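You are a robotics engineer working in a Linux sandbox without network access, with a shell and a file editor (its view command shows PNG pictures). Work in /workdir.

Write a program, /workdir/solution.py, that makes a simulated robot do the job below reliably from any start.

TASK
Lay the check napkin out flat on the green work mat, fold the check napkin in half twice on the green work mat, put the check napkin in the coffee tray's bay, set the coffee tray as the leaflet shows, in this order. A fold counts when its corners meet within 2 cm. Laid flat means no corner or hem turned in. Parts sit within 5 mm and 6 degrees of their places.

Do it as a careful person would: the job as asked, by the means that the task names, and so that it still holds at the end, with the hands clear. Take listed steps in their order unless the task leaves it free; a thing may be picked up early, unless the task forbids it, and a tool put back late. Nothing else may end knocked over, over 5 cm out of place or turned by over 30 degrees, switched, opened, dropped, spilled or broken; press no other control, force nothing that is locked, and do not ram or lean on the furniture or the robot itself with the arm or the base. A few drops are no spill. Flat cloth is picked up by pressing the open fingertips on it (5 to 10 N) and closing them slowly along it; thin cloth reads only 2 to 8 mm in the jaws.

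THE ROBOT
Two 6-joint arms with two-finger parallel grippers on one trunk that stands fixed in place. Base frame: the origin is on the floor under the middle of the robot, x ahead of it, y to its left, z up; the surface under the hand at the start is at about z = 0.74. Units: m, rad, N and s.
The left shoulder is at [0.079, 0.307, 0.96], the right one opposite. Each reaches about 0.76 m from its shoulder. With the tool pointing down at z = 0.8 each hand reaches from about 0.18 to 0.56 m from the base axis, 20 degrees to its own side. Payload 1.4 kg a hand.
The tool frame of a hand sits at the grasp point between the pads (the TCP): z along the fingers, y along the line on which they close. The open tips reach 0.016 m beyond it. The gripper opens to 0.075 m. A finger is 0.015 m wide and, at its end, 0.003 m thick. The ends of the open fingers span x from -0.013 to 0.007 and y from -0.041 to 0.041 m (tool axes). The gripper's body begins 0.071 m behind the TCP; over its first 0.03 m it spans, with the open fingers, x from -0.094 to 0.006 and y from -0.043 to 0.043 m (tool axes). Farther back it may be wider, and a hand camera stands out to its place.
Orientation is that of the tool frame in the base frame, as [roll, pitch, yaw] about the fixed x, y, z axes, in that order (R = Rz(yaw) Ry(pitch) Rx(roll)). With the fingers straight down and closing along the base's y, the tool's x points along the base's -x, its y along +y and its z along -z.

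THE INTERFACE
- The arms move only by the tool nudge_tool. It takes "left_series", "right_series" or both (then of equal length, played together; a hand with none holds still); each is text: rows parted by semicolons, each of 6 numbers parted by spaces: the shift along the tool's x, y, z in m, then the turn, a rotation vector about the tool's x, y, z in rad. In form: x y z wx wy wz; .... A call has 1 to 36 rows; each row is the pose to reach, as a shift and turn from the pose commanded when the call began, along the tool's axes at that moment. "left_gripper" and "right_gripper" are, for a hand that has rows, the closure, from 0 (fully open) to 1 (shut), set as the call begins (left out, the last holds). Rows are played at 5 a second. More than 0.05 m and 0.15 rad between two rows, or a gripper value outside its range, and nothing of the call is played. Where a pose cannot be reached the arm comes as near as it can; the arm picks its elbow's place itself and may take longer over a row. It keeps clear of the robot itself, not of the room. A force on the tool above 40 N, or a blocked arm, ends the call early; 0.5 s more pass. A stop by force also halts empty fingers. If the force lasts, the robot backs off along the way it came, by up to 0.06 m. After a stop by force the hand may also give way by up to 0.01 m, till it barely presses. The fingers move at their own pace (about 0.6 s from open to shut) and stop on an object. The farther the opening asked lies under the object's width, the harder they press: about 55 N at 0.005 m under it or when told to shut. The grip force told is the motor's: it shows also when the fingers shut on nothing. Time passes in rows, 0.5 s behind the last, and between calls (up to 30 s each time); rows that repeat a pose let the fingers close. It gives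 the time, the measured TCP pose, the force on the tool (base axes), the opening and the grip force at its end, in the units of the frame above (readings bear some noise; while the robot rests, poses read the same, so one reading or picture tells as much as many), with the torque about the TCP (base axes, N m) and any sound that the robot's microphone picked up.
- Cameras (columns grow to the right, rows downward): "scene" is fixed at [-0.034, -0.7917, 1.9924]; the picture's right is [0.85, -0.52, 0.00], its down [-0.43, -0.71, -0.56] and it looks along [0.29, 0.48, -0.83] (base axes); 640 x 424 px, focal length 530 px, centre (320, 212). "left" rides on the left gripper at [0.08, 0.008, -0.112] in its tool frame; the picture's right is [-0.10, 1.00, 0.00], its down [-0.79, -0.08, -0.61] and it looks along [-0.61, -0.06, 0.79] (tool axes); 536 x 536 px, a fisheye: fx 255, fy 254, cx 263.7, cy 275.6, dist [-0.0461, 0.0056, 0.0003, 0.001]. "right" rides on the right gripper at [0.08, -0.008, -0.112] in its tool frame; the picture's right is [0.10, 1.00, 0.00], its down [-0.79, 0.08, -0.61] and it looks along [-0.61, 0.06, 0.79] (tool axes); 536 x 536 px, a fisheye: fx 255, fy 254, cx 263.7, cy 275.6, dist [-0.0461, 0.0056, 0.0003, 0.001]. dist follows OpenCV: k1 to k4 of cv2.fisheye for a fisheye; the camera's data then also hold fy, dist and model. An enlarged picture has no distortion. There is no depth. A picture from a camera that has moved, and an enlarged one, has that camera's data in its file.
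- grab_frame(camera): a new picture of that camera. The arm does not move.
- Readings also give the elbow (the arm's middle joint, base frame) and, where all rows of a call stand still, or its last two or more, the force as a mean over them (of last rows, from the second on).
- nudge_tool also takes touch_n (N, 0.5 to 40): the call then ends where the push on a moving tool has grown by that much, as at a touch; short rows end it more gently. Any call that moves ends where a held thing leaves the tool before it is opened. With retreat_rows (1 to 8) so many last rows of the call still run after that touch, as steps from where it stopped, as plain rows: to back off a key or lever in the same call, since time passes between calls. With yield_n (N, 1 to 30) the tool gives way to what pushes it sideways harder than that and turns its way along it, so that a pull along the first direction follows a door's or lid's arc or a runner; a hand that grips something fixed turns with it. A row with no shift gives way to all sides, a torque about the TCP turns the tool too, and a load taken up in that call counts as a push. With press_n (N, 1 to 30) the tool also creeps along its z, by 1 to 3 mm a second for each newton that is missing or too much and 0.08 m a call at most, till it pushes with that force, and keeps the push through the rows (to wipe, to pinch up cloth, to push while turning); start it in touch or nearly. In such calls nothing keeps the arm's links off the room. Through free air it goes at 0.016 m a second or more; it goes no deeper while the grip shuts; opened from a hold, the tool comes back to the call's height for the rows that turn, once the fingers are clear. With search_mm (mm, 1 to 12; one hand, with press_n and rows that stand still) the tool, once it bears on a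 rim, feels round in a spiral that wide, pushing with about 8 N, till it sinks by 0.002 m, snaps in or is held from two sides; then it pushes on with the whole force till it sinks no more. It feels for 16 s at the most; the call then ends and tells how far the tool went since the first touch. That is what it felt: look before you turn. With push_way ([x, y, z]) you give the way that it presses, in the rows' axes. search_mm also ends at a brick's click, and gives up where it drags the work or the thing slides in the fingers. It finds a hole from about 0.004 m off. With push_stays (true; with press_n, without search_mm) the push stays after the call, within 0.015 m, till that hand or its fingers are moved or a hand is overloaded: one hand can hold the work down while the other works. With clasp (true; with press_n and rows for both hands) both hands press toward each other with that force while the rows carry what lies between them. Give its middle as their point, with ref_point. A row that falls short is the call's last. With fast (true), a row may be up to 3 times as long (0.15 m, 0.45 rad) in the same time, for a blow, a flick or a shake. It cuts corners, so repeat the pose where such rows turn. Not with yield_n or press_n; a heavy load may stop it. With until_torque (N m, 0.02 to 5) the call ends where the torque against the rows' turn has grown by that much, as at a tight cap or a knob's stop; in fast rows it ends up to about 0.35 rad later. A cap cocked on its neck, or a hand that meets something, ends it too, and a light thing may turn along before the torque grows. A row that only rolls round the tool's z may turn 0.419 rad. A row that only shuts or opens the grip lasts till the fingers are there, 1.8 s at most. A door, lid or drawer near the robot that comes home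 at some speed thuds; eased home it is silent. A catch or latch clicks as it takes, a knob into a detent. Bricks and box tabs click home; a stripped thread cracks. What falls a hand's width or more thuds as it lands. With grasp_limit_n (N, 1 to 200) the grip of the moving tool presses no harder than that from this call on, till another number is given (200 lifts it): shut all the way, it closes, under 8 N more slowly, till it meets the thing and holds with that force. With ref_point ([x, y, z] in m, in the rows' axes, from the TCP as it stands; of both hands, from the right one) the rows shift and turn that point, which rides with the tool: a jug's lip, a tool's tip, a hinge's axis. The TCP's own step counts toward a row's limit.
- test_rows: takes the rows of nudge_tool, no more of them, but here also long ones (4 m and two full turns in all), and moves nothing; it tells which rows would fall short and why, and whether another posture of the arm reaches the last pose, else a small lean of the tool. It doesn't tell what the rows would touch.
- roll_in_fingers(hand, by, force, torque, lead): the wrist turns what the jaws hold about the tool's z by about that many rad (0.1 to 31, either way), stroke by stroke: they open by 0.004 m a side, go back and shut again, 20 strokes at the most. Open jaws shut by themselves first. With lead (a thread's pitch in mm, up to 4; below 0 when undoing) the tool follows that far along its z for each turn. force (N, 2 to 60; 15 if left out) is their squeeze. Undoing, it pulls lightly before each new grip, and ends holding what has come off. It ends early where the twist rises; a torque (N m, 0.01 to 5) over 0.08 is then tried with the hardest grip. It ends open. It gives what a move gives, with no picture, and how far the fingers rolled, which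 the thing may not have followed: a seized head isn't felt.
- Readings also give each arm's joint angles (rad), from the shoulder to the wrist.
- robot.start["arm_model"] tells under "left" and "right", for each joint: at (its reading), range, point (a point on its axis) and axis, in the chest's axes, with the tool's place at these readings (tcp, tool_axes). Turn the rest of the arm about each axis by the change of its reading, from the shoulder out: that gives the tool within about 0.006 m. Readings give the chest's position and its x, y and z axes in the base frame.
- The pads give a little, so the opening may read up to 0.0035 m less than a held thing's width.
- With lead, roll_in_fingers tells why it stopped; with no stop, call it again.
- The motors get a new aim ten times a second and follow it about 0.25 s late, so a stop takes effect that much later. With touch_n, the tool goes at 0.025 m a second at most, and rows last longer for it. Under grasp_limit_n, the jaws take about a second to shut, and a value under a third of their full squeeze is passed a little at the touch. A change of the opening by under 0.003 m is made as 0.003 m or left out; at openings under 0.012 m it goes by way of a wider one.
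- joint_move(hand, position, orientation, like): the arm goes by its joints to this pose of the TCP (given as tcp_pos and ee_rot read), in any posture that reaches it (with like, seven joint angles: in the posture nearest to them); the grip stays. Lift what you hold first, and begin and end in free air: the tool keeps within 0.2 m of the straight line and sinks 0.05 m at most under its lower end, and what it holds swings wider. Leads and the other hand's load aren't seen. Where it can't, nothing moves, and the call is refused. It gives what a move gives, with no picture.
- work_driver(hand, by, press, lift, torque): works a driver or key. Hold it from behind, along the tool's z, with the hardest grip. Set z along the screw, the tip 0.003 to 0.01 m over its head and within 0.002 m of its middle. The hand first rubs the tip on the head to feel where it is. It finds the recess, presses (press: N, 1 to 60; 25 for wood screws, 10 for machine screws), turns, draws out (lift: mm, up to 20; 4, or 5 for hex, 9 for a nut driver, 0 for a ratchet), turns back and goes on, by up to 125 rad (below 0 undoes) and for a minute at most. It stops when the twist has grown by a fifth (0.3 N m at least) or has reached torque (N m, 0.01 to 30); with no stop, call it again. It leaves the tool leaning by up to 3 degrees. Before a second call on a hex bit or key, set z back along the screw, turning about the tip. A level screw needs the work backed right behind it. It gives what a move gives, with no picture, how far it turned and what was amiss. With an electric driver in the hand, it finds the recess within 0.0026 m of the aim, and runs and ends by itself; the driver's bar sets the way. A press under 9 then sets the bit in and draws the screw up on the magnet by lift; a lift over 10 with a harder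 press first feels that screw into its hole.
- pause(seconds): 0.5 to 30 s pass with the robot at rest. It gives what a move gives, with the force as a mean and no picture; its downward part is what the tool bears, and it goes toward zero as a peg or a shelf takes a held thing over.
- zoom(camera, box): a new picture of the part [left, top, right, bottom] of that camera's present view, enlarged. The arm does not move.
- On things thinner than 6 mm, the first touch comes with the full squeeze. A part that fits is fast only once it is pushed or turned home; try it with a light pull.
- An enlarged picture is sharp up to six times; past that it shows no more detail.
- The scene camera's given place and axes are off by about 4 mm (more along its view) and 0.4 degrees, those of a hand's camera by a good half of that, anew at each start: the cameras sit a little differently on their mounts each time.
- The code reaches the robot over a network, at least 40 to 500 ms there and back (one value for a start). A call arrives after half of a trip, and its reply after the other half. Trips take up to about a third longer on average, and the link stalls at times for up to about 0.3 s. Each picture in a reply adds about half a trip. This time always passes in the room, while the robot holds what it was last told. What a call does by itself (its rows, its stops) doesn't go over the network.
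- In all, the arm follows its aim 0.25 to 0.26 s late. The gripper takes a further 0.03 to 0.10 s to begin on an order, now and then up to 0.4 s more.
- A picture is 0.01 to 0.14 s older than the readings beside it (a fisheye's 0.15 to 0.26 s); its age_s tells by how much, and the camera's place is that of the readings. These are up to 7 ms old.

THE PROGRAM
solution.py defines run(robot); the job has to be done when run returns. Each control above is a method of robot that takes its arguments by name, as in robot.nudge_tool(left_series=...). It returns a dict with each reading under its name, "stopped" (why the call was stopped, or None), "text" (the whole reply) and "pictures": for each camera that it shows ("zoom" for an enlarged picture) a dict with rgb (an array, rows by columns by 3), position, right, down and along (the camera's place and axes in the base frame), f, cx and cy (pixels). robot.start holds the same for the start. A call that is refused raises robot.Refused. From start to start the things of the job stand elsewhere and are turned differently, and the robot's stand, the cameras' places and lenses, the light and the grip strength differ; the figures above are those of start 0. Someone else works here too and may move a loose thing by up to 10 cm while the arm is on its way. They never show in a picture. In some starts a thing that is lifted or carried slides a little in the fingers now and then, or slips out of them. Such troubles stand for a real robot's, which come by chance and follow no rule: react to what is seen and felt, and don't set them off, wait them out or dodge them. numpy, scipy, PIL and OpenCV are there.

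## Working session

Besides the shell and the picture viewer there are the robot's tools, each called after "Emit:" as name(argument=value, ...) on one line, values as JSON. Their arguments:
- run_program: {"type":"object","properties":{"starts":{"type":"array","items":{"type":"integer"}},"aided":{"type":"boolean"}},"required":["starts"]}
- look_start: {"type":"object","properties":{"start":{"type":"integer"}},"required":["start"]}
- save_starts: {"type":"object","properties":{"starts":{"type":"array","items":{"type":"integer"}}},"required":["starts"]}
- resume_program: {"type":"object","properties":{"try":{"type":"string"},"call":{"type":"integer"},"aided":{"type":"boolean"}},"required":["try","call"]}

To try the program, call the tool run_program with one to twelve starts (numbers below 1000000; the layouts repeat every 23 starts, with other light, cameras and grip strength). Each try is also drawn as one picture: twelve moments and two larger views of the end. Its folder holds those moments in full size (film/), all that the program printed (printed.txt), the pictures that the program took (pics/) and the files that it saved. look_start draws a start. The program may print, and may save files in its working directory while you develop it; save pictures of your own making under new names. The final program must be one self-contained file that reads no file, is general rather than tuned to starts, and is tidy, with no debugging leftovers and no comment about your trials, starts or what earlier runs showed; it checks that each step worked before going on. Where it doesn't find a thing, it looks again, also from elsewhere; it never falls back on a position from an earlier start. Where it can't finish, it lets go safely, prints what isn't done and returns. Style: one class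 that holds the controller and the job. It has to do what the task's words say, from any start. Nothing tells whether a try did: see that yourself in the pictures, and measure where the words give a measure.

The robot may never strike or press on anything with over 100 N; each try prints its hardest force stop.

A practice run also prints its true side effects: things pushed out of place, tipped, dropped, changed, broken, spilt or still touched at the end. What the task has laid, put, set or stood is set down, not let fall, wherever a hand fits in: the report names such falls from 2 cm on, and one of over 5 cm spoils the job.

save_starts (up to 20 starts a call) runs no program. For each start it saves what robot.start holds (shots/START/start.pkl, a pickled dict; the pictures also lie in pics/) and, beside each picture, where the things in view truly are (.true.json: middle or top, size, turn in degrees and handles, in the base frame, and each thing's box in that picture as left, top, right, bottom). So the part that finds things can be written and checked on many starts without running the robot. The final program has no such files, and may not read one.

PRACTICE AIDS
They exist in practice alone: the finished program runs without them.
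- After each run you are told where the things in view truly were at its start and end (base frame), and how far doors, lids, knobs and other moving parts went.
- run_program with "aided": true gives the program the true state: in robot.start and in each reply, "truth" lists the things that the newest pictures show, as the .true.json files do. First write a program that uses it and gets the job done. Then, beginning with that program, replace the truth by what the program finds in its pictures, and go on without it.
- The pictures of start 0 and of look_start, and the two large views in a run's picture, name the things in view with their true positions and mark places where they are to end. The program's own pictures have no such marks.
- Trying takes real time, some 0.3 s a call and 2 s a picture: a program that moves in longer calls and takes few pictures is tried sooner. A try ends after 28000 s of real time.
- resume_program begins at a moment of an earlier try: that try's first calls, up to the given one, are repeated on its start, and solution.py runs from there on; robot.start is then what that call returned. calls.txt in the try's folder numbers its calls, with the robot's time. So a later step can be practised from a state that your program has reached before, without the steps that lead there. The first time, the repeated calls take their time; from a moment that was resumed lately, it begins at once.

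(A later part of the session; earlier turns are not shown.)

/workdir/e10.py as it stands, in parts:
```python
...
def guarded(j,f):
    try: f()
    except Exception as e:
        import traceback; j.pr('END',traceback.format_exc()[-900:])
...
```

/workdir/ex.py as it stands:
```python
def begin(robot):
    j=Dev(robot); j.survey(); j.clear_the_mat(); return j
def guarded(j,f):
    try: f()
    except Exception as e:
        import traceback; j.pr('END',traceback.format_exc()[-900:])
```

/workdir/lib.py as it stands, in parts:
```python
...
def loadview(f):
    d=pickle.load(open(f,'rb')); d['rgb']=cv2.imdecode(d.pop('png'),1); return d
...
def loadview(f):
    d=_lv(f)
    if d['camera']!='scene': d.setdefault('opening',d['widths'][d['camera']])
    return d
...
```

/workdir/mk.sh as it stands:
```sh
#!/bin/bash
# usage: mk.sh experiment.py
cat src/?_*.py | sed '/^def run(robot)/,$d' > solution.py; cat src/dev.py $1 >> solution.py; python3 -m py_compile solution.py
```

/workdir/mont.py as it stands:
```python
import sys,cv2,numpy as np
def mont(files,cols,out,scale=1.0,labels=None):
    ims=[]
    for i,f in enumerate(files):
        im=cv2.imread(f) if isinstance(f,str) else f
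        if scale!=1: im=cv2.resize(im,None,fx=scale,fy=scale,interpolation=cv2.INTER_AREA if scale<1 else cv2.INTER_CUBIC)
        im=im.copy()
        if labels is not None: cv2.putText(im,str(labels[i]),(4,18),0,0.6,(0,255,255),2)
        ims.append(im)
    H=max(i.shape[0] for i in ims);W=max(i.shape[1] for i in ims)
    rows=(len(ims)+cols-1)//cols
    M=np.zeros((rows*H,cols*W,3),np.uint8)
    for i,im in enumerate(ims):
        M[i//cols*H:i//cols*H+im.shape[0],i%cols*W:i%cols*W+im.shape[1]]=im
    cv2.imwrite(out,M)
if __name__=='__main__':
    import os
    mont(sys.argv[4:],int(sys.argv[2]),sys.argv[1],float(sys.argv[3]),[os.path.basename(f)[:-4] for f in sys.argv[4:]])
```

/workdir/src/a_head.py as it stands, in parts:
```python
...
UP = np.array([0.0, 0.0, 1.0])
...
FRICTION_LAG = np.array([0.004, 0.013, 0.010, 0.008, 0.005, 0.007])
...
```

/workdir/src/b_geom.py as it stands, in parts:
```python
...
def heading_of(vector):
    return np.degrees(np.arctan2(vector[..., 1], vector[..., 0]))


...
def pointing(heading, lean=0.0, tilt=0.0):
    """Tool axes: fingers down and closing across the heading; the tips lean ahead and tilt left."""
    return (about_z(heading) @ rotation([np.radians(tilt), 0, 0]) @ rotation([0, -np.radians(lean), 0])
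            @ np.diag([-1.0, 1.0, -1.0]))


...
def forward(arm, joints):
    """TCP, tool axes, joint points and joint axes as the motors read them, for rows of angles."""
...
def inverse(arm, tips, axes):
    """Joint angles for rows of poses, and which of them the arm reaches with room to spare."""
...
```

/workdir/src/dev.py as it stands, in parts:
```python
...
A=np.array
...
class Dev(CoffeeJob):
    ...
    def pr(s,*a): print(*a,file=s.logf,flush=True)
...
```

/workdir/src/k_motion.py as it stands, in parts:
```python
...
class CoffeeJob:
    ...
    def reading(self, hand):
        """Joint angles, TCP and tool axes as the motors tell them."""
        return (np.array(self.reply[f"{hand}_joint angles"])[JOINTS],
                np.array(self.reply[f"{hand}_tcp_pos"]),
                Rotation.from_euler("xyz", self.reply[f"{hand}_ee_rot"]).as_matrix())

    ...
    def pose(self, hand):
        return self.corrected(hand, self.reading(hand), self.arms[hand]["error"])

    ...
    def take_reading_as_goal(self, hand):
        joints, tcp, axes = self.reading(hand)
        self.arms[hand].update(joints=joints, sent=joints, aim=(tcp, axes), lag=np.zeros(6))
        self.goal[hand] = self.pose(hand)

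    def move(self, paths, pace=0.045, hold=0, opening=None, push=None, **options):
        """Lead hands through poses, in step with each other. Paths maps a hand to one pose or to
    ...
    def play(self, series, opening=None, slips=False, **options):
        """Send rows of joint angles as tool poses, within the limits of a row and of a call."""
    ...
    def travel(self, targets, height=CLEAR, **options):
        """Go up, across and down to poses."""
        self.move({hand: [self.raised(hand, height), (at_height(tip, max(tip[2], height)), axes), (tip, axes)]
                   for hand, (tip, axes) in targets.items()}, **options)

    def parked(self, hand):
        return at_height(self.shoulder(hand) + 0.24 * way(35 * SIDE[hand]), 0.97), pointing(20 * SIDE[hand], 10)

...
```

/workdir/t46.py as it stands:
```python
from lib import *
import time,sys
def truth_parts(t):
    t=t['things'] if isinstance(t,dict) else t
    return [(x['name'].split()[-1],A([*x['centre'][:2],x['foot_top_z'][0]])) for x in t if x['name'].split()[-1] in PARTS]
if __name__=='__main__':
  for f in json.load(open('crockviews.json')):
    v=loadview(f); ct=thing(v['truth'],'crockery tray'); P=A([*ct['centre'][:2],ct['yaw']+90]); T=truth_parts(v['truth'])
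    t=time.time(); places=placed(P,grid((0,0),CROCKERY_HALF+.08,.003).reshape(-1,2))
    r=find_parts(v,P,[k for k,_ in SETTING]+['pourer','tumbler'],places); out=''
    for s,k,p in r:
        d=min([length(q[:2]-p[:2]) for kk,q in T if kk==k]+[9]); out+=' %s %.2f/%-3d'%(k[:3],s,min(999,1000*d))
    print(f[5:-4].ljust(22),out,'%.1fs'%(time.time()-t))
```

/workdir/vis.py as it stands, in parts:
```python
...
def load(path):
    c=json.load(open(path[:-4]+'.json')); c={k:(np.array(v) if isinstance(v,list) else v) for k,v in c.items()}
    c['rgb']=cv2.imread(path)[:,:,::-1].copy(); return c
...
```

```bash
cd /workdir && for s in 3 6; do sed -n '/^CARRY/,/^REST/p' runs/092_start$s/log.txt | head -n 16| cut -c1-150 | sed 's/  */ /g'; done; grep -h "^SEAT\|^CLOSE\|^PLAN\|^GRIP" runs/092_start17/log.txt | cut -c1-100 | sed 's/np.int64//g' | paste - - - - | sed 's/  */ /g'; tail -n 22 runs/092_start10/log.txt | cut -c1-170; grep "^SIGHT" runs/092_start10/log.txt | cut -c1-250; tail -n 12 runs/092_start12/log.txt | cut -c1-200
```

```text
CARRY tumbler 0.033 0.015
 carry_part<set_part c47 t 108.9 156 l [0.552 0.379 0.792] err [ -5. -0. -10.] F [-2.0, -1.7, -2.7] w 0.0437 32.6
 carry_part<set_part c48 t 113.1 160 l [0.42 0.173 0.799] err [-2. 0. -3.] F [2.1, -0.5, 0.0] w 0.0437 32.9
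 view 16 left sight_seat
SEAT tumbler share 0.92 miss 0.25 [ 3.8 -1.1 0.8] [ 0.1 -0.6 0.2]
 seat_part<set_part c50 t 114.6 163 l [0.421 0.173 0.792] err [-5. 1. -3.] F [-2.4, 1.7, -0.3] w 0.0437 32.8
 settle<seat_part c51 t 115.6 164 l [0.425 0.172 0.794] err [-1. -0. -2.] F [-0.5, 0.4, -0.5] w 0.0437 32.3
 seat_part<set_part c52 t 116.6 165 l [0.427 0.172 0.789] err [ 1. 0. -2.] F [1.9, -0.6, -1.6] w 0.0437 32.4
 settle<seat_part c53 t 117.5 166 l [0.427 0.172 0.788] err [ 1. 0. -3.] F [1.4, -0.4, -2.0] w 0.0437 32.7
 settle<seat_part c54 t 118.5 167 l [0.424 0.172 0.789] err [-2. 1. -2.] F [1.5, -1.8, -2.1] w 0.0437 32.4
 settle<seat_part c55 t 119.6 169 l [0.422 0.173 0.789] err [-4. 1. -1.] F [-1.3, 1.5, -1.4] w 0.0437 32.8
N over tumbler [-3.9 1. 13. ] true [-3. 0. 13.] tilt 1 F [-1.3, 1.5, -1.4] w 0.0437
 seat_part<set_part c56 t 121.4 171 l [0.428 0.17 0.786] err [ 2. -1. 11.] F [0.2, 1.4, 8.4] w 0.0437 32.3
N down tumbler [ 2.8 -1.4 9.2] true [ 3. -2. 11.] tilt 1 F [0.2, 1.4, 8.4] w 0.0437
 view 17 left sight_seat
SEAT tumbler share 0.92 miss 0.24 [ 3.3 -0.9 -0.7] [ 0.1 -0.8 0.1]
CARRY tumbler 0.083 0.015
 carry_part<set_part c53 t 95.7 139 l [0.629 0.218 0.851] err [-2. 1. -1.] F [1.7, 0.2, -0.7] w 0.0429 33.5
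 carry_part<set_part c54 t 99.8 143 l [0.459 0.033 0.846] err [-3. 2. -6.] F [3.1, -0.9, -1.0] w 0.0429 33.6
 view 16 left sight_seat
SEAT tumbler share 0.95 miss 0.18 [ 5.3 -0.5 0. ] [ 0.2 -0.1 0.1]
 seat_part<set_part c56 t 101.4 147 l [0.464 0.034 0.792] err [-2. 2. -2.] F [0.8, -0.2, 1.1] w 0.0429 33.5
 settle<seat_part c57 t 102.2 148 l [0.464 0.033 0.789] err [-2. 2. -5.] F [-2.0, 1.6, -1.4] w 0.0429 33.4
 settle<seat_part c58 t 103.2 149 l [0.467 0.032 0.791] err [ 0. 1. -3.] F [0.8, -1.2, -2.0] w 0.0429 33.3
 seat_part<set_part c59 t 104.0 150 l [0.468 0.03 0.791] err [ 2. -1. 2.] F [0.1, -0.3, -0.7] w 0.0429 33.7
 settle<seat_part c60 t 104.8 151 l [0.464 0.032 0.787] err [-2. 0. -2.] F [-0.2, 0.5, -1.4] w 0.0429 32.9
 settle<seat_part c61 t 105.7 152 l [0.464 0.033 0.788] err [-3. 2. -2.] F [-2.4, 0.9, -1.0] w 0.0429 33.6
 settle<seat_part c62 t 106.5 154 l [0.466 0.032 0.789] err [-1. 1. 0.] F [-1.8, 1.2, -0.6] w 0.0429 33.7
N over tumbler [-0.7 0.9 14.3] true [ 0. 1. 14.] tilt 0 F [-1.8, 1.2, -0.6] w 0.0429
 seat_part<set_part c63 t 108.1 156 l [0.47 0.029 0.785] err [ 3. -3. 12.] F [-1.3, 0.9, 8.2] w 0.0429 33.7
N down tumbler [ 3.7 -2.8 9.9] true [ 4. -2. 11.] tilt 1 F [-1.3, 0.9, 8.2] w 0.0429
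 view 17 left sight_seat
PLAN tumbler 15 [(-7, (0), 14), (-28, (0), 14)]	CLOSE tumbler [3.1 1.5 0. ]	GRIP tumbler 0.0441	SEAT tumbler share 0.99 miss 0.16 [ 1.3 -0.2 2.4] [ 0.1 0.1 -0. ]
PLAN tumbler 0 [(3, (0), 14), (-40, (0), 14)]	CLOSE tumbler [1.6 2.8 0. ]	GRIP tumbler 0.0447	SEAT tumbler share 0.88 miss 0.24 [-0.2 0.8 1.1] [ 0.3 -0.2 0.2]
PLAN pot 0 [(2, (0), 14), (-93, (-60), 13)]	CLOSE pot [0.5 1.5 0. ]	GRIP pot 0.0534	SEAT pot share 0.91 miss 0.18 [-0.6 1.1 1.8] [0.2 0. 0.3]
PLAN lid 0 [(-46, (-30), 14), (-33, (0), 14)]	CLOSE lid [0. 1.1 0. ]	GRIP lid 0.015	SEAT lid share 0.99 miss 0.15 [-1. -0.7 1.2] [ 0.1 -0. 0.1]
PLAN beaker 15 [(-11, (0), 14), (-37, (0), 14)]	CLOSE beaker [ 0.5 -0.1 0. ]	GRIP beaker 0.0504	SEAT beaker share 0.94 miss 0.14 [-0.1 -2.9 3.9] [ 0.1 -0.1 0.4]
PLAN beaker 0 [(2, (0), 14), (-50, (0), 14)]	CLOSE beaker [-0.9 3.2 0. ]	GRIP beaker 0.0522	SEAT beaker share 0.95 miss 0.19 [-1.3 0.8 3.1] [0.1 0. 0.1]
PLAN pourer 0 [(-8, (0), 14), (-82, (-40), 14)]	CLOSE pourer [1.8 0.5 0. ]	GRIP pourer 0.0402	SEAT pourer share 0.96 miss 0.16 [-0.7 -0.5 1.7] [0.1 0. 0.1]
GRIP tumbler 0.0432
CARRY tumbler 0.033 0.022
  carry_part<set_part c63 t 105.1 153 l [0.666 0.367 0.789] err [ -5.  -0. -14.] F [-0.9, -0.2, -1.2] w 0.0432 29.3
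  carry_part<set_part c64 t 107.5 158 l [0.521 0.199 0.788] err [-13.   3. -14.] F [-0.9, 1.5, -1.3] w 0.043 28.9
  view 16 left sight_seat
END Traceback (most recent call last):
  File "solution.py", line 1767, in guarded
    try: f()
         ~^^
  File "solution.py", line 1792, in f
    while j.done<7: j.set_part(); j.save('p%d'%j.done)
                    ~~~~~~~~~~^^
  File "solution.py", line 1658, in set_part
    self.seat_part(kind, hole, offset)
    ~~~~~~~~~~~~~~^^^^^^^^^^^^^^^^^^^^
  File "solution.py", line 1628, in seat_part
    seat, offset = self.sight_seat(kind, hole, offset)
                   ~~~~~~~~~~~~~~~^^^^^^^^^^^^^^^^^^^^
  File "solution.py", line 1612, in sight_seat
    raise Trouble("the coffee tray has moved")
<run_path>.Trouble: the coffee tray has moved

SIGHT scene [ 0.5615 -0.2576  6.527 ] 1 [[0.0, 0.0, 0.0, 0.0, 0.0, 0.0, 0.0, 0.0, 0.0, 0.0, 0.0, 0.0], [0.0, 0.0, 0.0, 0.0, 0.0, 0.0, 0.0, 0.0, 0.0, 0.0, 0.0, 0.0]] cpu 0.5
SIGHT right [ 0.5546 -0.2654  6.7279] 1 [[0.0, 0.0, 0.0, 0.0, 0.0, 0.0, 0.0, 0.0, 0.0, 0.0, 0.0, 0.0], [-0.0, 0.1, 0.1, 0.1, -1.4, 2.8, 1.9, -5.6, 0.5, -0.6, 0.4, 0.6]] cpu 0.9
SIGHT right [ 0.5529 -0.2639  6.6737] 1 [[0.0, 0.0, 0.0, 0.0, 0.0, 0.0, 0.0, 0.0, 0.0, 0.0, 0.0, 0.0], [-0.0, 0.1, 0.1, 0.3, -1.7, 2.9, 2.5, -6.7, -0.2, -0.2, 0.8, 0.7]] cpu 0.4
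SIGHT left [ 0.555  -0.2615  6.4561] 1 [[0.2, -1.1, -0.1, -3.4, -0.2, -1.8, -7.5, 0.2, 0.6, -0.5, -1.1, -1.6], [0.0, 0.1, 0.1, 0.1, -1.9, 3.0, 2.9, -6.5, -0.1, -0.8, 1.3, 1.1]] cpu 1.0
SIGHT left [ 0.5575 -0.2637  6.1289] 1 [[0.2, -1.3, 0.1, -4.4, -0.4, -1.4, -10.4, 0.7, -0.0, 0.0, -1.4, -2.0], [-0.0, 0.2, 0.2, -0.1, -1.6, 3.3, 3.2, -6.5, 0.1, -1.2, 1.1, 1.4]] cpu 0.5
SIGHT right [ 0.5547 -0.2649  6.4318] 1 [[0.1, -0.3, -0.6, -5.3, 0.2, -1.3, -26.7, -0.6, -0.5, 0.5, -0.4, -0.9], [-0.1, 0.0, 0.2, 0.4, -1.7, 3.0, 4.1, -6.7, -0.3, -1.1, 0.3, 0.7]] cpu 0.6
SIGHT right [ 0.5471 -0.4957  1.1189] 2 [[0.1, -0.3, -0.6, -5.3, 0.2, -1.3, -26.7, -0.5, -0.5, 0.5, -0.3, -0.9], [-0.0, -0.0, 0.2, 0.4, -1.8, 3.1, 4.1, -7.1, -0.5, -1.1, 0.2, 0.7]] cpu 0.9
SIGHT right None 2 [[0.1, -0.3, -0.6, -5.3, 0.2, -1.3, -26.7, -0.5, -0.5, 0.5, -0.3, -0.9], [-0.0, -0.0, 0.2, 0.4, -1.8, 3.1, 4.1, -7.1, -0.5, -1.1, 0.2, 0.7]] cpu 0.2
SIGHT right [ 0.4523  0.0453 89.1215] 3 [[0.1, -0.3, -0.6, -5.3, 0.2, -1.3, -26.8, -0.4, -0.5, 0.5, -0.4, -0.9], [-0.0, -0.0, 0.3, 0.5, -1.7, 3.1, 5.0, -6.8, -0.8, -0.8, 0.3, 1.1]] cpu 1.5
SIGHT left [ 0.4512  0.0434 89.127 ] 3 [[0.1, -0.3, -0.5, -5.5, 0.0, -1.3, -27.2, 0.9, -0.4, 0.5, 0.2, -0.6], [0.0, -0.1, 0.3, 0.5, -1.7, 3.2, 5.1, -8.0, -1.1, -0.4, 0.3, 1.0]] cpu 0.9
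SIGHT left [ 0.4503  0.0429 89.1663] 3 [[0.1, -0.3, -0.6, -5.4, -0.0, -1.4, -26.9, 1.2, -0.5, 0.6, -0.4, -1.3], [0.1, -0.1, 0.3, 0.5, -1.7, 3.2, 4.9, -8.5, -1.2, -0.3, 0.4, 0.9]] cpu 1.3
  File "solution.py", line 1701, in sight_tray
    t=time.process_time(); r=CoffeeJob.sight_tray(s,view,guess)
                             ~~~~~~~~~~~~~~~~~~~~^^^^^^^^^^^^^^
  File "solution.py", line 1014, in sight_tray
    "weight": np.linalg.cholesky(np.linalg.inv(4 * covariance + np.diag(np.square(noise)))).T})
              ~~~~~~~~~~~~~~~~~~^^^^^^^^^^^^^^^^^^^^^^^^^^^^^^^^^^^^^^^^^^^^^^^^^^^^^^^^^^^
    r = gufunc(a, signature=signature)
    raise LinAlgError("Matrix is not positive definite")
numpy.linalg.LinAlgError: Matrix is not positive definite
```

```bash
cd /workdir && cp e.py e_parts_exp.py && cat > e.py <<'E'
def run(robot):
    j=Dev(robot); h='left'; arm=j.arms[h]; rng=np.random.default_rng(1); D=[]; F=FRICTION_LAG
    def go(tag,rows):
        j.play({h:rows}); D.append((tag,A(rows),*j.reading(h),A(j.reply[h+'_contact_force']),arm['aim']))
    def f():
        j.travel({'right':j.parked('right')})
        for tip,ax in(((.5,.03,.92),pointing(-33,28)),((.32,.05,.9),pointing(-45,0))):
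            j.move({h:(A(tip),ax)}); q0=arm['joints'].copy(); q=q0.copy(); go('start',[q])
            for i in range(36):
                q=np.clip(q+F*rng.choice([-2,-1,-.5,-.25,.25,.5,1,2],6),q0-4*F,q0+4*F); go('step',[q])
            for rep in(1,2):
                for i in range(4):
                    go('away',[q0+4*F*rng.choice([-1,1],6)])
                    go('dither%d'%rep,[q0+a*F for a in np.repeat([2.4,-2,1.7,-1.45,1.2,-1,.8,-.6,.4,0],rep)])
        pickle.dump((D,arm),open('D.pkl','wb'))
    guarded(j,f)
E
cat ex.py e.py > e10.py; ./mk.sh e10.py
```

```text
(no output)
```

Emit:
run_program(starts=[3,10], aided=true)

```text
start 3: the program ran to its end; ended at 161 s after 109 calls; force stops 0; side effects: none; picture: runs/093_start3/film.png
truly, at the start (base frame, m): check napkin middle [0.425, 0.035, 0.762], its own corners [[0.462, 0.161, 0.741], [0.439, 0.046, 0.74], [0.321, -0.051, 0.747], [0.468, 0.016, 0.775]], 21% lying open; green work mat top [0.47, 0.05, 0.74], turned 0.0 degrees; coffee tray's bay top [0.346, -0.141, 0.746], turned -94.0 degrees; coffee tray middle [0.441, -0.147, 0.75], turned -94.0 degrees; blue coffee beaker middle [0.29, 0.402, 0.771], turned -78.0 degrees; blue coffee beaker middle [0.391, 0.337, 0.771], turned -78.0 degrees; cream pourer middle [0.474, 0.356, 0.778], turned -78.0 degrees; small tumbler middle [0.456, 0.439, 0.782], turned -78.0 degrees; small tumbler middle [0.557, 0.374, 0.782], turned -78.0 degrees; yellow sugar pot middle [0.373, 0.42, 0.77], turned -78.0 degrees; sugar pot lid middle [0.308, 0.319, 0.759], turned -78.0 degrees; crockery tray middle [0.423, 0.388, 0.746], turned -78.0 degrees
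truly, at the end (base frame, m): check napkin middle [0.425, 0.035, 0.762], its own corners [[0.462, 0.161, 0.741], [0.439, 0.046, 0.74], [0.321, -0.051, 0.747], [0.468, 0.016, 0.775]], 21% lying open; green work mat top [0.47, 0.05, 0.74], turned 0.0 degrees; coffee tray's bay top [0.346, -0.141, 0.746], turned -94.0 degrees; coffee tray middle [0.441, -0.147, 0.75], turned -94.0 degrees; blue coffee beaker middle [0.29, 0.402, 0.771], turned -78.0 degrees; blue coffee beaker middle [0.391, 0.337, 0.771], turned -78.0 degrees; cream pourer middle [0.474, 0.356, 0.778], turned -78.0 degrees; small tumbler middle [0.456, 0.439, 0.782], turned -78.0 degrees; small tumbler middle [0.557, 0.374, 0.782], turned -78.0 degrees; yellow sugar pot middle [0.373, 0.42, 0.77], turned -78.0 degrees; sugar pot lid middle [0.308, 0.319, 0.759], turned -78.0 degrees; crockery tray middle [0.423, 0.388, 0.746], turned -78.0 degrees

start 10: the program ran to its end; ended at 145 s after 109 calls; force stops 0; side effects: none; picture: runs/093_start10/film.png
truly, at the start (base frame, m): check napkin middle [0.531, 0.085, 0.763], its own corners [[0.57, 0.213, 0.743], [0.539, 0.096, 0.74], [0.422, -0.01, 0.741], [0.577, 0.076, 0.751]], 20% lying open; green work mat top [0.57, 0.1, 0.74], turned 0.0 degrees; coffee tray's bay top [0.458, -0.276, 0.746], turned -84.0 degrees; coffee tray middle [0.552, -0.266, 0.75], turned -84.0 degrees; blue coffee beaker middle [0.413, 0.469, 0.771], turned -95.0 degrees; blue coffee beaker middle [0.49, 0.377, 0.771], turned -95.0 degrees; cream pourer middle [0.575, 0.37, 0.778], turned -95.0 degrees; small tumbler middle [0.582, 0.455, 0.782], turned -95.0 degrees; small tumbler middle [0.659, 0.363, 0.782], turned -95.0 degrees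; yellow sugar pot middle [0.497, 0.462, 0.77], turned -95.0 degrees; sugar pot lid middle [0.405, 0.385, 0.759], turned -95.0 degrees; crockery tray middle [0.536, 0.416, 0.746], turned -95.0 degrees
truly, at the end (base frame, m): check napkin middle [0.531, 0.085, 0.763], its own corners [[0.57, 0.213, 0.743], [0.539, 0.096, 0.74], [0.422, -0.01, 0.741], [0.577, 0.076, 0.751]], 20% lying open; green work mat top [0.57, 0.1, 0.74], turned 0.0 degrees; coffee tray's bay top [0.458, -0.276, 0.746], turned -84.0 degrees; coffee tray middle [0.552, -0.266, 0.75], turned -84.0 degrees; blue coffee beaker middle [0.413, 0.469, 0.771], turned -95.0 degrees; blue coffee beaker middle [0.49, 0.377, 0.771], turned -95.0 degrees; cream pourer middle [0.575, 0.37, 0.778], turned -95.0 degrees; small tumbler middle [0.582, 0.455, 0.782], turned -95.0 degrees; small tumbler middle [0.659, 0.363, 0.782], turned -95.0 degrees; yellow sugar pot middle [0.497, 0.462, 0.77], turned -95.0 degrees; sugar pot lid middle [0.405, 0.385, 0.759], turned -95.0 degrees
```

```bash
cd /workdir && cat > t50.py <<'E'
from lib import *
import sys
ims=[]
for d in sorted(glob.glob('runs/093*')):
    D,arm=pickle.load(open(d+'/D.pkl','rb')); S=A([x[1][-1] for x in D]); Q=A([x[2] for x in D]); tags=[x[0] for x in D]
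    print(d,'model err',(1000*A([x[3]-forward(arm,x[2][None])[0][0] for x in D])).mean(0))
    n=len(D)//2
    for k in(0,1):
        s,q,t=S[k*n:(k+1)*n],Q[k*n:(k+1)*n],tags[k*n:(k+1)*n]; row=[]
        for i in range(6):
            im=np.full((230,230,3),255,np.uint8); sc=25/FRICTION_LAG[i]; P=np.c_[115+(s[:,i]-s[0,i])*sc,115-(q[:,i]-s[0,i])*sc].astype(np.int32)
            cv2.line(im,(0,230),(230,0),(200,200,200)); cv2.polylines(im,[P[:37]],False,(255,120,0))
            for p,tt in zip(P,t): cv2.circle(im,tuple(map(int,p)),2,{'dither1':(0,0,255),'dither2':(0,160,0)}.get(tt,(0,0,0)),-1)
            ims.append(im)
        for rep in('dither1','dither2'):
            m=A([x==rep for x in t]); T=A([x[3] for x in D[k*n:(k+1)*n]])[m]; print(k,rep,(1000*(q-s)[m].mean(0)).round(0),'sd',(1000*(q-s)[m].std(0)).round(1),'tcp sd',(1000*T.std(0)).round(1))
mont(ims,6,'v/a.png',1,['']*24)
E
python3 t50.py
```

```text
runs/093_start10 model err [-0.136  -0.0877 -0.0562]
0 dither1 [-0. -4.  7. -1.  0.  1.] sd [ 1.4  4.6 10.3  7.   1.3  2.1] tcp sd [1.1 0.9 1.4]
0 dither2 [-0.  2.  4.  0.  1.  0.] sd [1.4 4.3 5.4 4.1 1.2 2.1] tcp sd [0.7 0.4 2.7]
1 dither1 [ 0. -1.  4.  0.  1. -2.] sd [1.9 2.1 3.3 3.8 1.9 2.7] tcp sd [0.2 0.5 0.7]
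1 dither2 [-0.  1.  5.  1.  1.  1.] sd [1.4 1.7 2.3 1.  1.  1.8] tcp sd [0.6 0.5 0.5]
runs/093_start3 model err [ 0.0181 -0.0873 -0.1014]
0 dither1 [-1.  2.  0.  2.  1.  1.] sd [0.9 3.1 2.3 1.3 1.2 0.5] tcp sd [0.5 0.4 1.8]
0 dither2 [-1. -1.  3.  2.  1.  1.] sd [0.9 4.9 4.5 1.3 1.2 0.4] tcp sd [0.7 0.3 1.5]
1 dither1 [ 1.  2. -1.  2.  2.  2.] sd [1.9 3.8 1.9 1.1 3.8 1.1] tcp sd [0.4 0.6 1.1]
1 dither2 [-1. -1.  1.  1. -2.  0.] sd [0.9 3.6 5.4 2.6 0.  1.1] tcp sd [0.7 0.5 0.6]
```

View /workdir/v/a.png

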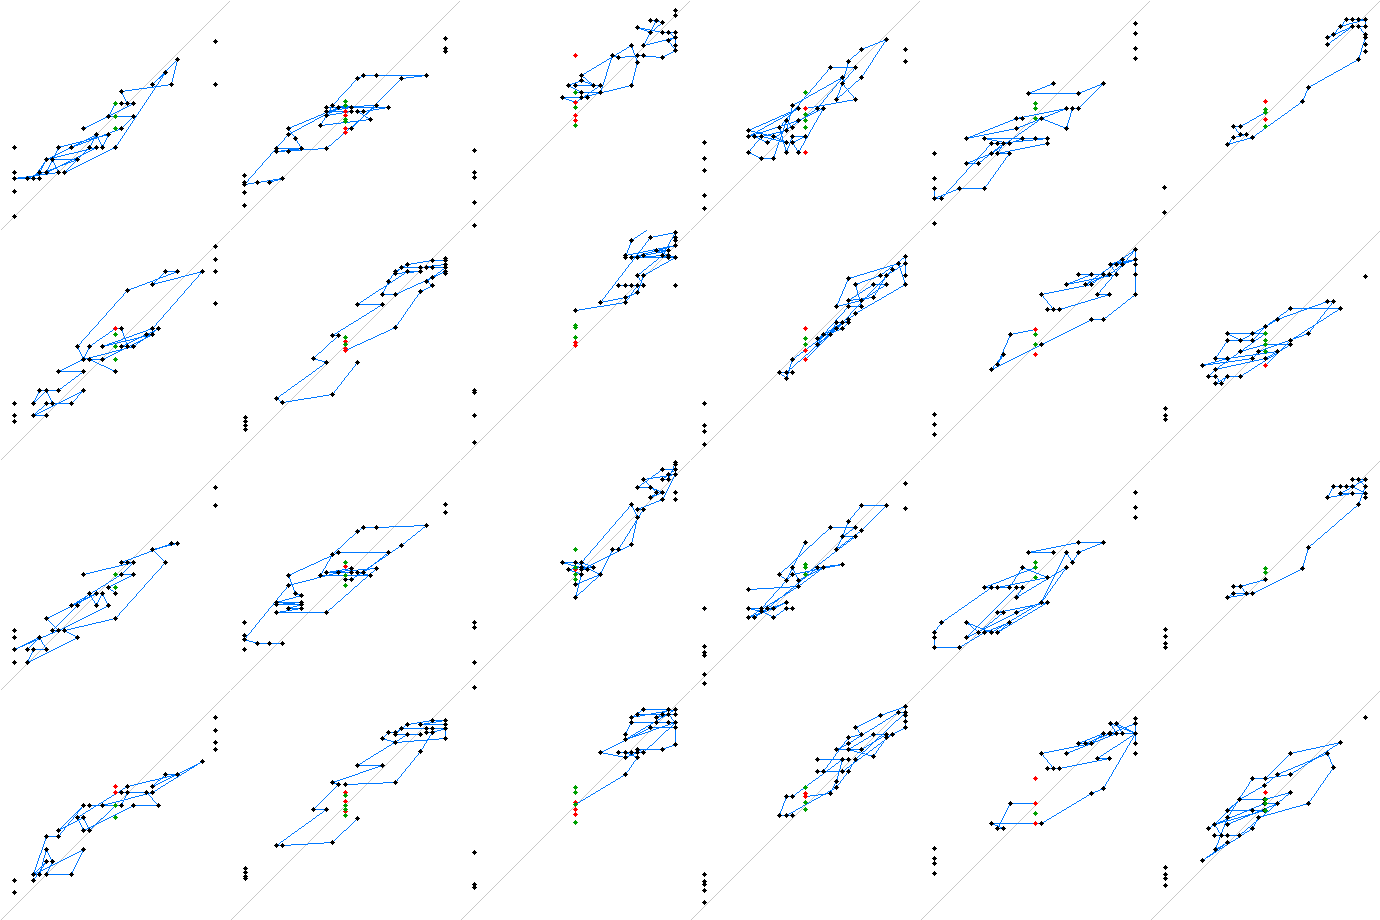

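```bash
cd /workdir && cat > e.py <<'E'
def run(robot):
    j=Dev(robot); h='left'; arm=j.arms[h]; F=FRICTION_LAG; rng=np.random.default_rng(2)
    def Q(tip,ax,zs): return inverse(arm,[tip+z*UP for z in zs],[ax]*len(zs))[0]
    def f():
        j.travel({'right':j.parked('right')})
        for tip0,ax in(((.5,.03,.90),pointing(-33,28)),((.43,.1,.88),pointing(-90,0)),((.32,.05,.88),pointing(-45,0))):
            j.move({h:(A(tip0),ax)})
            for method in('oneway','dither'):
                c=np.zeros(3)
                for i in range(5):
                    tip=A(tip0)+rng.uniform(-.002,.002,3)
                    err=lambda z:1000*(j.pose(h)[0]-tip-z*UP)
                    if method=='oneway':
                        q=Q(tip+c,ax,[.022,.012,.004,0,-.004]); s=np.where(q[-1]>q[0],1,-1)
                        j.play({h:[q[0]-1.5*s*F]*2+[q[0]+.5*s*F,q[1]+s*F,q[2]+s*F]}); e1=err(.004)
                        j.play({h:[q[3]+s*F]}); e2=err(0); j.play({h:[q[4]+s*F]}); e3=err(-.004)
                    else:
                        s=A([1,1,-1,1,1,1]); q=Q(tip+c,ax,[.008,.004,0,-.004])
                        j.play({h:[q[0]+a*s*F for a in(2.2,-2,1.7,-1.4,1.1,-.8,.5,0)]}); e1=err(.008)
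                        j.play({h:[q[2]+a*s*F for a in(1.6,-1.5,1.3,-1.1,.8,-.5,0)]}); e2=err(0)
                        j.play({h:[q[3]+a*s*F for a in(1.6,-1.5,1.3,-1.1,.8,-.5,0)]}); e3=err(-.004)
                    j.pr('L',method[0],i,*['%5.1f %5.1f %5.1f |'%tuple(e) for e in(e1,e2,e3)]); c-=e1/1000*(1 if i==0 else .6)
                j.take_reading_as_goal(h) if 0 else arm.update(joints=q[-1],lag=np.zeros(6))
    guarded(j,f)
E
cat ex.py e.py > e10.py; ./mk.sh e10.py
```

```text
(no output)
```

Emit:
run_program(starts=[3,10], aided=true)

```text
start 3: the program ran to its end; ended at 170 s after 94 calls; force stops 0; side effects: none; picture: runs/094_start3/film.png
truly, at the start (base frame, m): check napkin middle [0.425, 0.035, 0.762], its own corners [[0.462, 0.161, 0.741], [0.439, 0.046, 0.74], [0.321, -0.051, 0.747], [0.468, 0.016, 0.775]], 21% lying open; green work mat top [0.47, 0.05, 0.74], turned 0.0 degrees; coffee tray's bay top [0.346, -0.141, 0.746], turned -94.0 degrees; coffee tray middle [0.441, -0.147, 0.75], turned -94.0 degrees; blue coffee beaker middle [0.29, 0.402, 0.771], turned -78.0 degrees; blue coffee beaker middle [0.391, 0.337, 0.771], turned -78.0 degrees; cream pourer middle [0.474, 0.356, 0.778], turned -78.0 degrees; small tumbler middle [0.456, 0.439, 0.782], turned -78.0 degrees; small tumbler middle [0.557, 0.374, 0.782], turned -78.0 degrees; yellow sugar pot middle [0.373, 0.42, 0.77], turned -78.0 degrees; sugar pot lid middle [0.308, 0.319, 0.759], turned -78.0 degrees; crockery tray middle [0.423, 0.388, 0.746], turned -78.0 degrees
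truly, at the end (base frame, m): check napkin middle [0.425, 0.035, 0.762], its own corners [[0.462, 0.161, 0.741], [0.439, 0.046, 0.74], [0.321, -0.051, 0.747], [0.468, 0.016, 0.775]], 21% lying open; green work mat top [0.47, 0.05, 0.74], turned 0.0 degrees; coffee tray's bay top [0.346, -0.141, 0.746], turned -94.0 degrees; coffee tray middle [0.441, -0.147, 0.75], turned -94.0 degrees; blue coffee beaker middle [0.29, 0.402, 0.771], turned -78.0 degrees; blue coffee beaker middle [0.391, 0.337, 0.771], turned -78.0 degrees; cream pourer middle [0.474, 0.356, 0.778], turned -78.0 degrees; small tumbler middle [0.456, 0.439, 0.782], turned -78.0 degrees; small tumbler middle [0.557, 0.374, 0.782], turned -78.0 degrees; yellow sugar pot middle [0.373, 0.42, 0.77], turned -78.0 degrees; sugar pot lid middle [0.308, 0.319, 0.759], turned -78.0 degrees; crockery tray middle [0.423, 0.388, 0.746], turned -78.0 degrees

start 10: the program ran to its end; ended at 156 s after 94 calls; force stops 0; side effects: none; picture: runs/094_start10/film.png
truly, at the start (base frame, m): check napkin middle [0.531, 0.085, 0.763], its own corners [[0.57, 0.213, 0.743], [0.539, 0.096, 0.74], [0.422, -0.01, 0.741], [0.577, 0.076, 0.751]], 20% lying open; green work mat top [0.57, 0.1, 0.74], turned 0.0 degrees; coffee tray's bay top [0.458, -0.276, 0.746], turned -84.0 degrees; coffee tray middle [0.552, -0.266, 0.75], turned -84.0 degrees; blue coffee beaker middle [0.413, 0.469, 0.771], turned -95.0 degrees; blue coffee beaker middle [0.49, 0.377, 0.771], turned -95.0 degrees; cream pourer middle [0.575, 0.37, 0.778], turned -95.0 degrees; small tumbler middle [0.582, 0.455, 0.782], turned -95.0 degrees; small tumbler middle [0.659, 0.363, 0.782], turned -95.0 degrees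; yellow sugar pot middle [0.497, 0.462, 0.77], turned -95.0 degrees; sugar pot lid middle [0.405, 0.385, 0.759], turned -95.0 degrees; crockery tray middle [0.536, 0.416, 0.746], turned -95.0 degrees
truly, at the end (base frame, m): check napkin middle [0.531, 0.085, 0.763], its own corners [[0.57, 0.213, 0.743], [0.539, 0.096, 0.74], [0.422, -0.01, 0.741], [0.577, 0.076, 0.751]], 20% lying open; green work mat top [0.57, 0.1, 0.74], turned 0.0 degrees; coffee tray's bay top [0.458, -0.276, 0.746], turned -84.0 degrees; coffee tray middle [0.552, -0.266, 0.75], turned -84.0 degrees; blue coffee beaker middle [0.413, 0.469, 0.771], turned -95.0 degrees; blue coffee beaker middle [0.49, 0.377, 0.771], turned -95.0 degrees; cream pourer middle [0.575, 0.37, 0.778], turned -95.0 degrees; small tumbler middle [0.582, 0.455, 0.782], turned -95.0 degrees; small tumbler middle [0.659, 0.363, 0.782], turned -95.0 degrees; yellow sugar pot middle [0.497, 0.462, 0.77], turned -95.0 degrees; sugar pot lid middle [0.405, 0.385, 0.759], turned -95.0 degrees
```

```bash
cd /workdir && paste <(grep "^L\|^END" runs/094_start3/log.txt) <(grep "^L\|^END" runs/094_start10/log.txt | cut -c6-)
```

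```text
L o 0   1.1   1.4  -0.9 |   0.4   1.9  -0.9 |   0.2   1.8  -0.2 |	  -0.4  -0.5   1.7 |  -0.3  -0.1  -1.5 |  -0.6   0.4  -1.1 |
L o 1  -1.0  -0.2   0.9 |  -1.1   0.0   1.1 |  -1.1   0.1   0.7 |	   0.0   2.1  -2.0 |  -0.0   2.8  -3.6 |   0.9   2.2  -2.8 |
L o 2   0.8   0.4   0.1 |  -0.9   0.9  -1.8 |   0.2   0.5  -0.3 |	   0.5   2.3  -1.8 |   0.0   1.8  -1.4 |   0.5   1.6  -0.8 |
L o 3  -0.0  -0.8  -0.7 |  -1.2  -0.3  -2.5 |  -1.1  -1.0  -0.6 |	   0.8  -2.2   1.2 |  -0.3  -0.9  -2.0 |  -0.3  -0.7  -0.8 |
L o 4  -0.5  -0.4   1.3 |  -1.3   0.1   0.6 |  -1.1  -0.4   1.1 |	  -0.8   0.3   0.2 |  -0.3   0.2  -1.8 |  -0.3   0.3  -1.4 |
L d 0   0.1  -0.3  -4.1 |  -1.1   0.5  -4.2 |   0.5  -0.2  -0.4 |	  -1.3   0.7  -4.1 |  -1.9   0.8  -1.3 |  -0.8  -0.0   1.4 |
L d 1  -0.8   1.0   2.3 |  -0.4   1.0   0.9 |  -0.2   0.8   2.7 |	   1.1   0.8   1.1 |   1.5  -0.8   2.5 |   0.7   0.1   3.6 |
L d 2  -0.0  -0.2   1.8 |  -1.1   0.7   1.3 |  -0.5   0.3   1.6 |	  -0.9  -0.5  -1.1 |   0.3  -2.4   2.4 |   0.8  -1.1   3.3 |
L d 3  -0.3   0.3  -0.7 |   0.7  -0.2  -0.1 |   0.7   0.6   0.5 |	  -0.4   0.4   0.1 |   0.8  -0.6   1.7 |   0.9  -0.4   3.6 |
L d 4   0.7   0.2   2.3 |   1.4  -0.2   2.6 |   0.3   0.3   0.4 |	   0.8   0.3   3.8 |   1.0   0.2   4.9 |   2.9  -0.5   4.7 |
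L o 0  -1.0  -0.0  -2.1 |  -1.2   0.3  -2.6 |  -1.3   0.5  -1.7 |	  -0.4  -0.2  -3.0 |  -0.6   0.2  -4.1 |  -0.3   1.0  -3.3 |
L o 1  -0.2  -0.3   2.6 |  -0.5  -0.1   0.8 |  -0.4  -0.4   1.7 |	  -0.9   0.9   4.4 |  -1.3   0.7   3.5 |  -0.7   0.1   3.6 |
L o 2   0.4   0.6  -2.8 |   0.9  -0.6  -0.8 |   1.0   0.2  -1.8 |	  -0.1   0.3   0.8 |   0.4   0.6  -0.3 |  -0.3   0.9  -0.6 |
L o 3   0.4   0.7  -1.2 |   0.1   0.3  -0.9 |   0.6   0.1   1.1 |	   0.2  -0.1  -0.4 |   0.6  -0.0  -1.6 |   0.1   0.3  -1.3 |
L o 4   0.0   0.5   2.0 |   0.5   0.5   2.1 |   0.1   0.7   2.3 |	   1.0  -0.5   1.3 |   0.4  -0.7  -0.5 |   0.4  -0.7  -2.1 |
L d 0  -1.1   0.9  -2.3 |  -0.7   0.9  -1.9 |  -0.4   0.3  -0.5 |	  -1.1   0.7  -4.6 |   0.5   0.1   0.1 |   0.5   0.6   1.0 |
L d 1  -0.8  -0.5  -1.2 |   1.3  -1.0   2.5 |   0.9  -0.7   1.7 |	  -0.7   1.1   1.9 |   1.0  -0.7   5.2 |   2.1  -0.7   6.1 |
L d 2   1.1  -0.7   0.2 |   1.4  -2.2   1.8 |   0.8  -0.5   0.8 |	   0.4  -1.8   1.6 |   0.2  -1.0   2.4 |   1.5  -1.7   5.8 |
L d 3  -0.9   0.3  -0.7 |  -1.0   0.8   0.4 |   1.3  -1.1   3.0 |	  -1.2   0.2  -1.5 |   0.2  -1.3   1.5 |  -0.1  -0.8   2.6 |
L d 4   0.5   0.6   2.2 |   0.6  -0.2   2.0 |   0.5  -0.2   2.5 |	   1.2   0.0   1.8 |   2.2  -0.5   3.5 |   2.5  -1.2   4.8 |
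L o 0   0.4   0.4  -0.8 |   0.3   0.1  -1.0 |   0.3  -0.1  -1.3 |	  -2.4  -0.7  -1.1 |  -2.7  -0.4  -0.7 |  -2.3   0.0  -1.3 |
L o 1  -0.6  -0.7   0.9 |  -0.8  -0.0  -0.4 |  -0.7  -0.6   0.3 |	   1.5   1.1  -0.0 |   2.0   1.4   0.2 |   2.2   1.3  -0.7 |
L o 2   0.6  -0.5   0.4 |   0.5  -0.1  -1.1 |   0.3  -0.2  -0.4 |	   2.1   0.5   0.1 |   2.4   0.3  -0.3 |   1.7   0.5   0.0 |
L o 3  -0.7  -0.1  -3.0 |  -1.1   0.4  -1.9 |  -0.7  -0.2  -1.0 |	  -1.7   0.6   2.6 |  -1.2  -0.2  -0.4 |  -1.8   0.3   0.2 |
L o 4  -1.2   0.4   0.7 |  -0.6  -0.3   0.4 |  -0.0  -0.7   0.0 |	   0.1  -1.8  -1.1 |   0.4  -1.2  -1.5 |   0.2  -0.9  -2.0 |
L d 0  -1.2   0.5  -4.1 |  -0.1  -0.7  -1.4 |   0.4  -1.6  -0.3 |	  -1.7   1.1  -2.4 |  -0.6  -0.3   0.9 |  -0.7  -1.4   1.2 |
L d 1   0.1  -0.1   1.2 |   1.5  -1.5   4.0 |   1.4  -2.8   4.9 |	  -1.2   0.6  -1.0 |   1.4  -1.4   2.7 |   0.9  -1.9   2.9 |
L d 2   0.4  -0.3   0.1 |   0.5  -1.5   2.6 |   1.5  -1.6   3.5 |	   0.7   0.2   0.1 |   0.9  -0.6   3.7 |   2.6  -2.4   2.9 |
L d 3   0.8  -0.3   1.9 |   2.2  -1.9   3.3 |   0.9  -0.9   1.9 |	   0.7   0.3  -0.0 |   2.5  -1.9   3.0 |   2.4  -1.3   3.2 |
L d 4  -0.4   0.1  -0.0 |  -0.2  -0.2   0.9 |  -0.3  -0.7   2.4 |	  -0.2  -1.0   1.6 |   1.7  -2.5   4.3 |   2.0  -3.1   5.5 |
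```

```bash
cd /workdir && ls runs/092_start10/film | tr '\n' ' '; python3 - <<'E'
from t46 import *
for n in (13,14,15,16):
    v=loadview('runs/092_start10/view%03d.pkl'%n); print(n,v['by'],[p for k,p in truth_parts(v['truth']) if k=='pourer'],v['hand'][0],heading_of(v['hand'][1][:,1])-90)
fs=sorted(glob.glob('runs/092_start10/film/*')); ims=[cv2.imread(f) for f in fs[-3:]]; print([i.shape for i in ims])
mont(ims,3,'v/a.png',.7,['']*4)
E
grep -B9 "^GRIP" runs/092_start10/log.txt | cut -c1-150
```

```text
00_0s.png 01_3s.png 02_17s.png 03_22s.png 04_37s.png 05_44s.png 06_59s.png 07_67s.png 08_88s.png 09_96s.png 10_108s.png 11_108s.png 13 survey_parts [array([0.575, 0.37 , 0.745])] [0.5171 0.4234 0.9174] -5.929240278610791
14 survey_parts [array([0.575, 0.37 , 0.745])] [0.4416 0.3292 0.9111] 18.802964288583112
15 take_part [array([0.575, 0.37 , 0.745])] [0.6654 0.3638 0.8503] 15.902192449271737
16 sight_seat [array([0.565, 0.365, 0.745])] [0.521  0.1988 0.7883] -12.36882581211863
[(400, 640, 3), (400, 640, 3), (400, 640, 3)]
PLAN tumbler 40 [(16, np.int64(10), 14), (-12, np.int64(0), 14)]
  take_part<set_part c54 t 96.3 143 l [0.668 0.364 0.854] err [ 2. -1.  9.] F [1.0, -0.2, 1.0] w 0.075 0.1
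  view 15 left take_part
CLOSE tumbler [6.2 1.2 0. ]
  take_part<set_part c58 t 99.5 147 l [0.67  0.364 0.777] err [-1. -2. -1.] F [0.8, 0.2, 0.0] w 0.064 0.0
  settle<take_part c59 t 100.3 148 l [0.67  0.367 0.772] err [-2.  1. -6.] F [-3.2, 0.5, 0.6] w 0.064 0.0
  settle<take_part c60 t 101.2 149 l [0.67  0.367 0.773] err [-1.  1. -5.] F [3.1, 0.3, -0.6] w 0.064 0.1
  settle<take_part c61 t 102.1 149 l [0.671 0.367 0.773] err [-1.  1. -4.] F [-1.6, -0.3, 0.2] w 0.064 0.0
  jaws<take_part c62 t 104.0 151 l [0.671 0.368 0.774] err [-1.  1. -3.] F [1.9, 0.3, -0.3] w 0.0432 29.3
GRIP tumbler 0.0432
```

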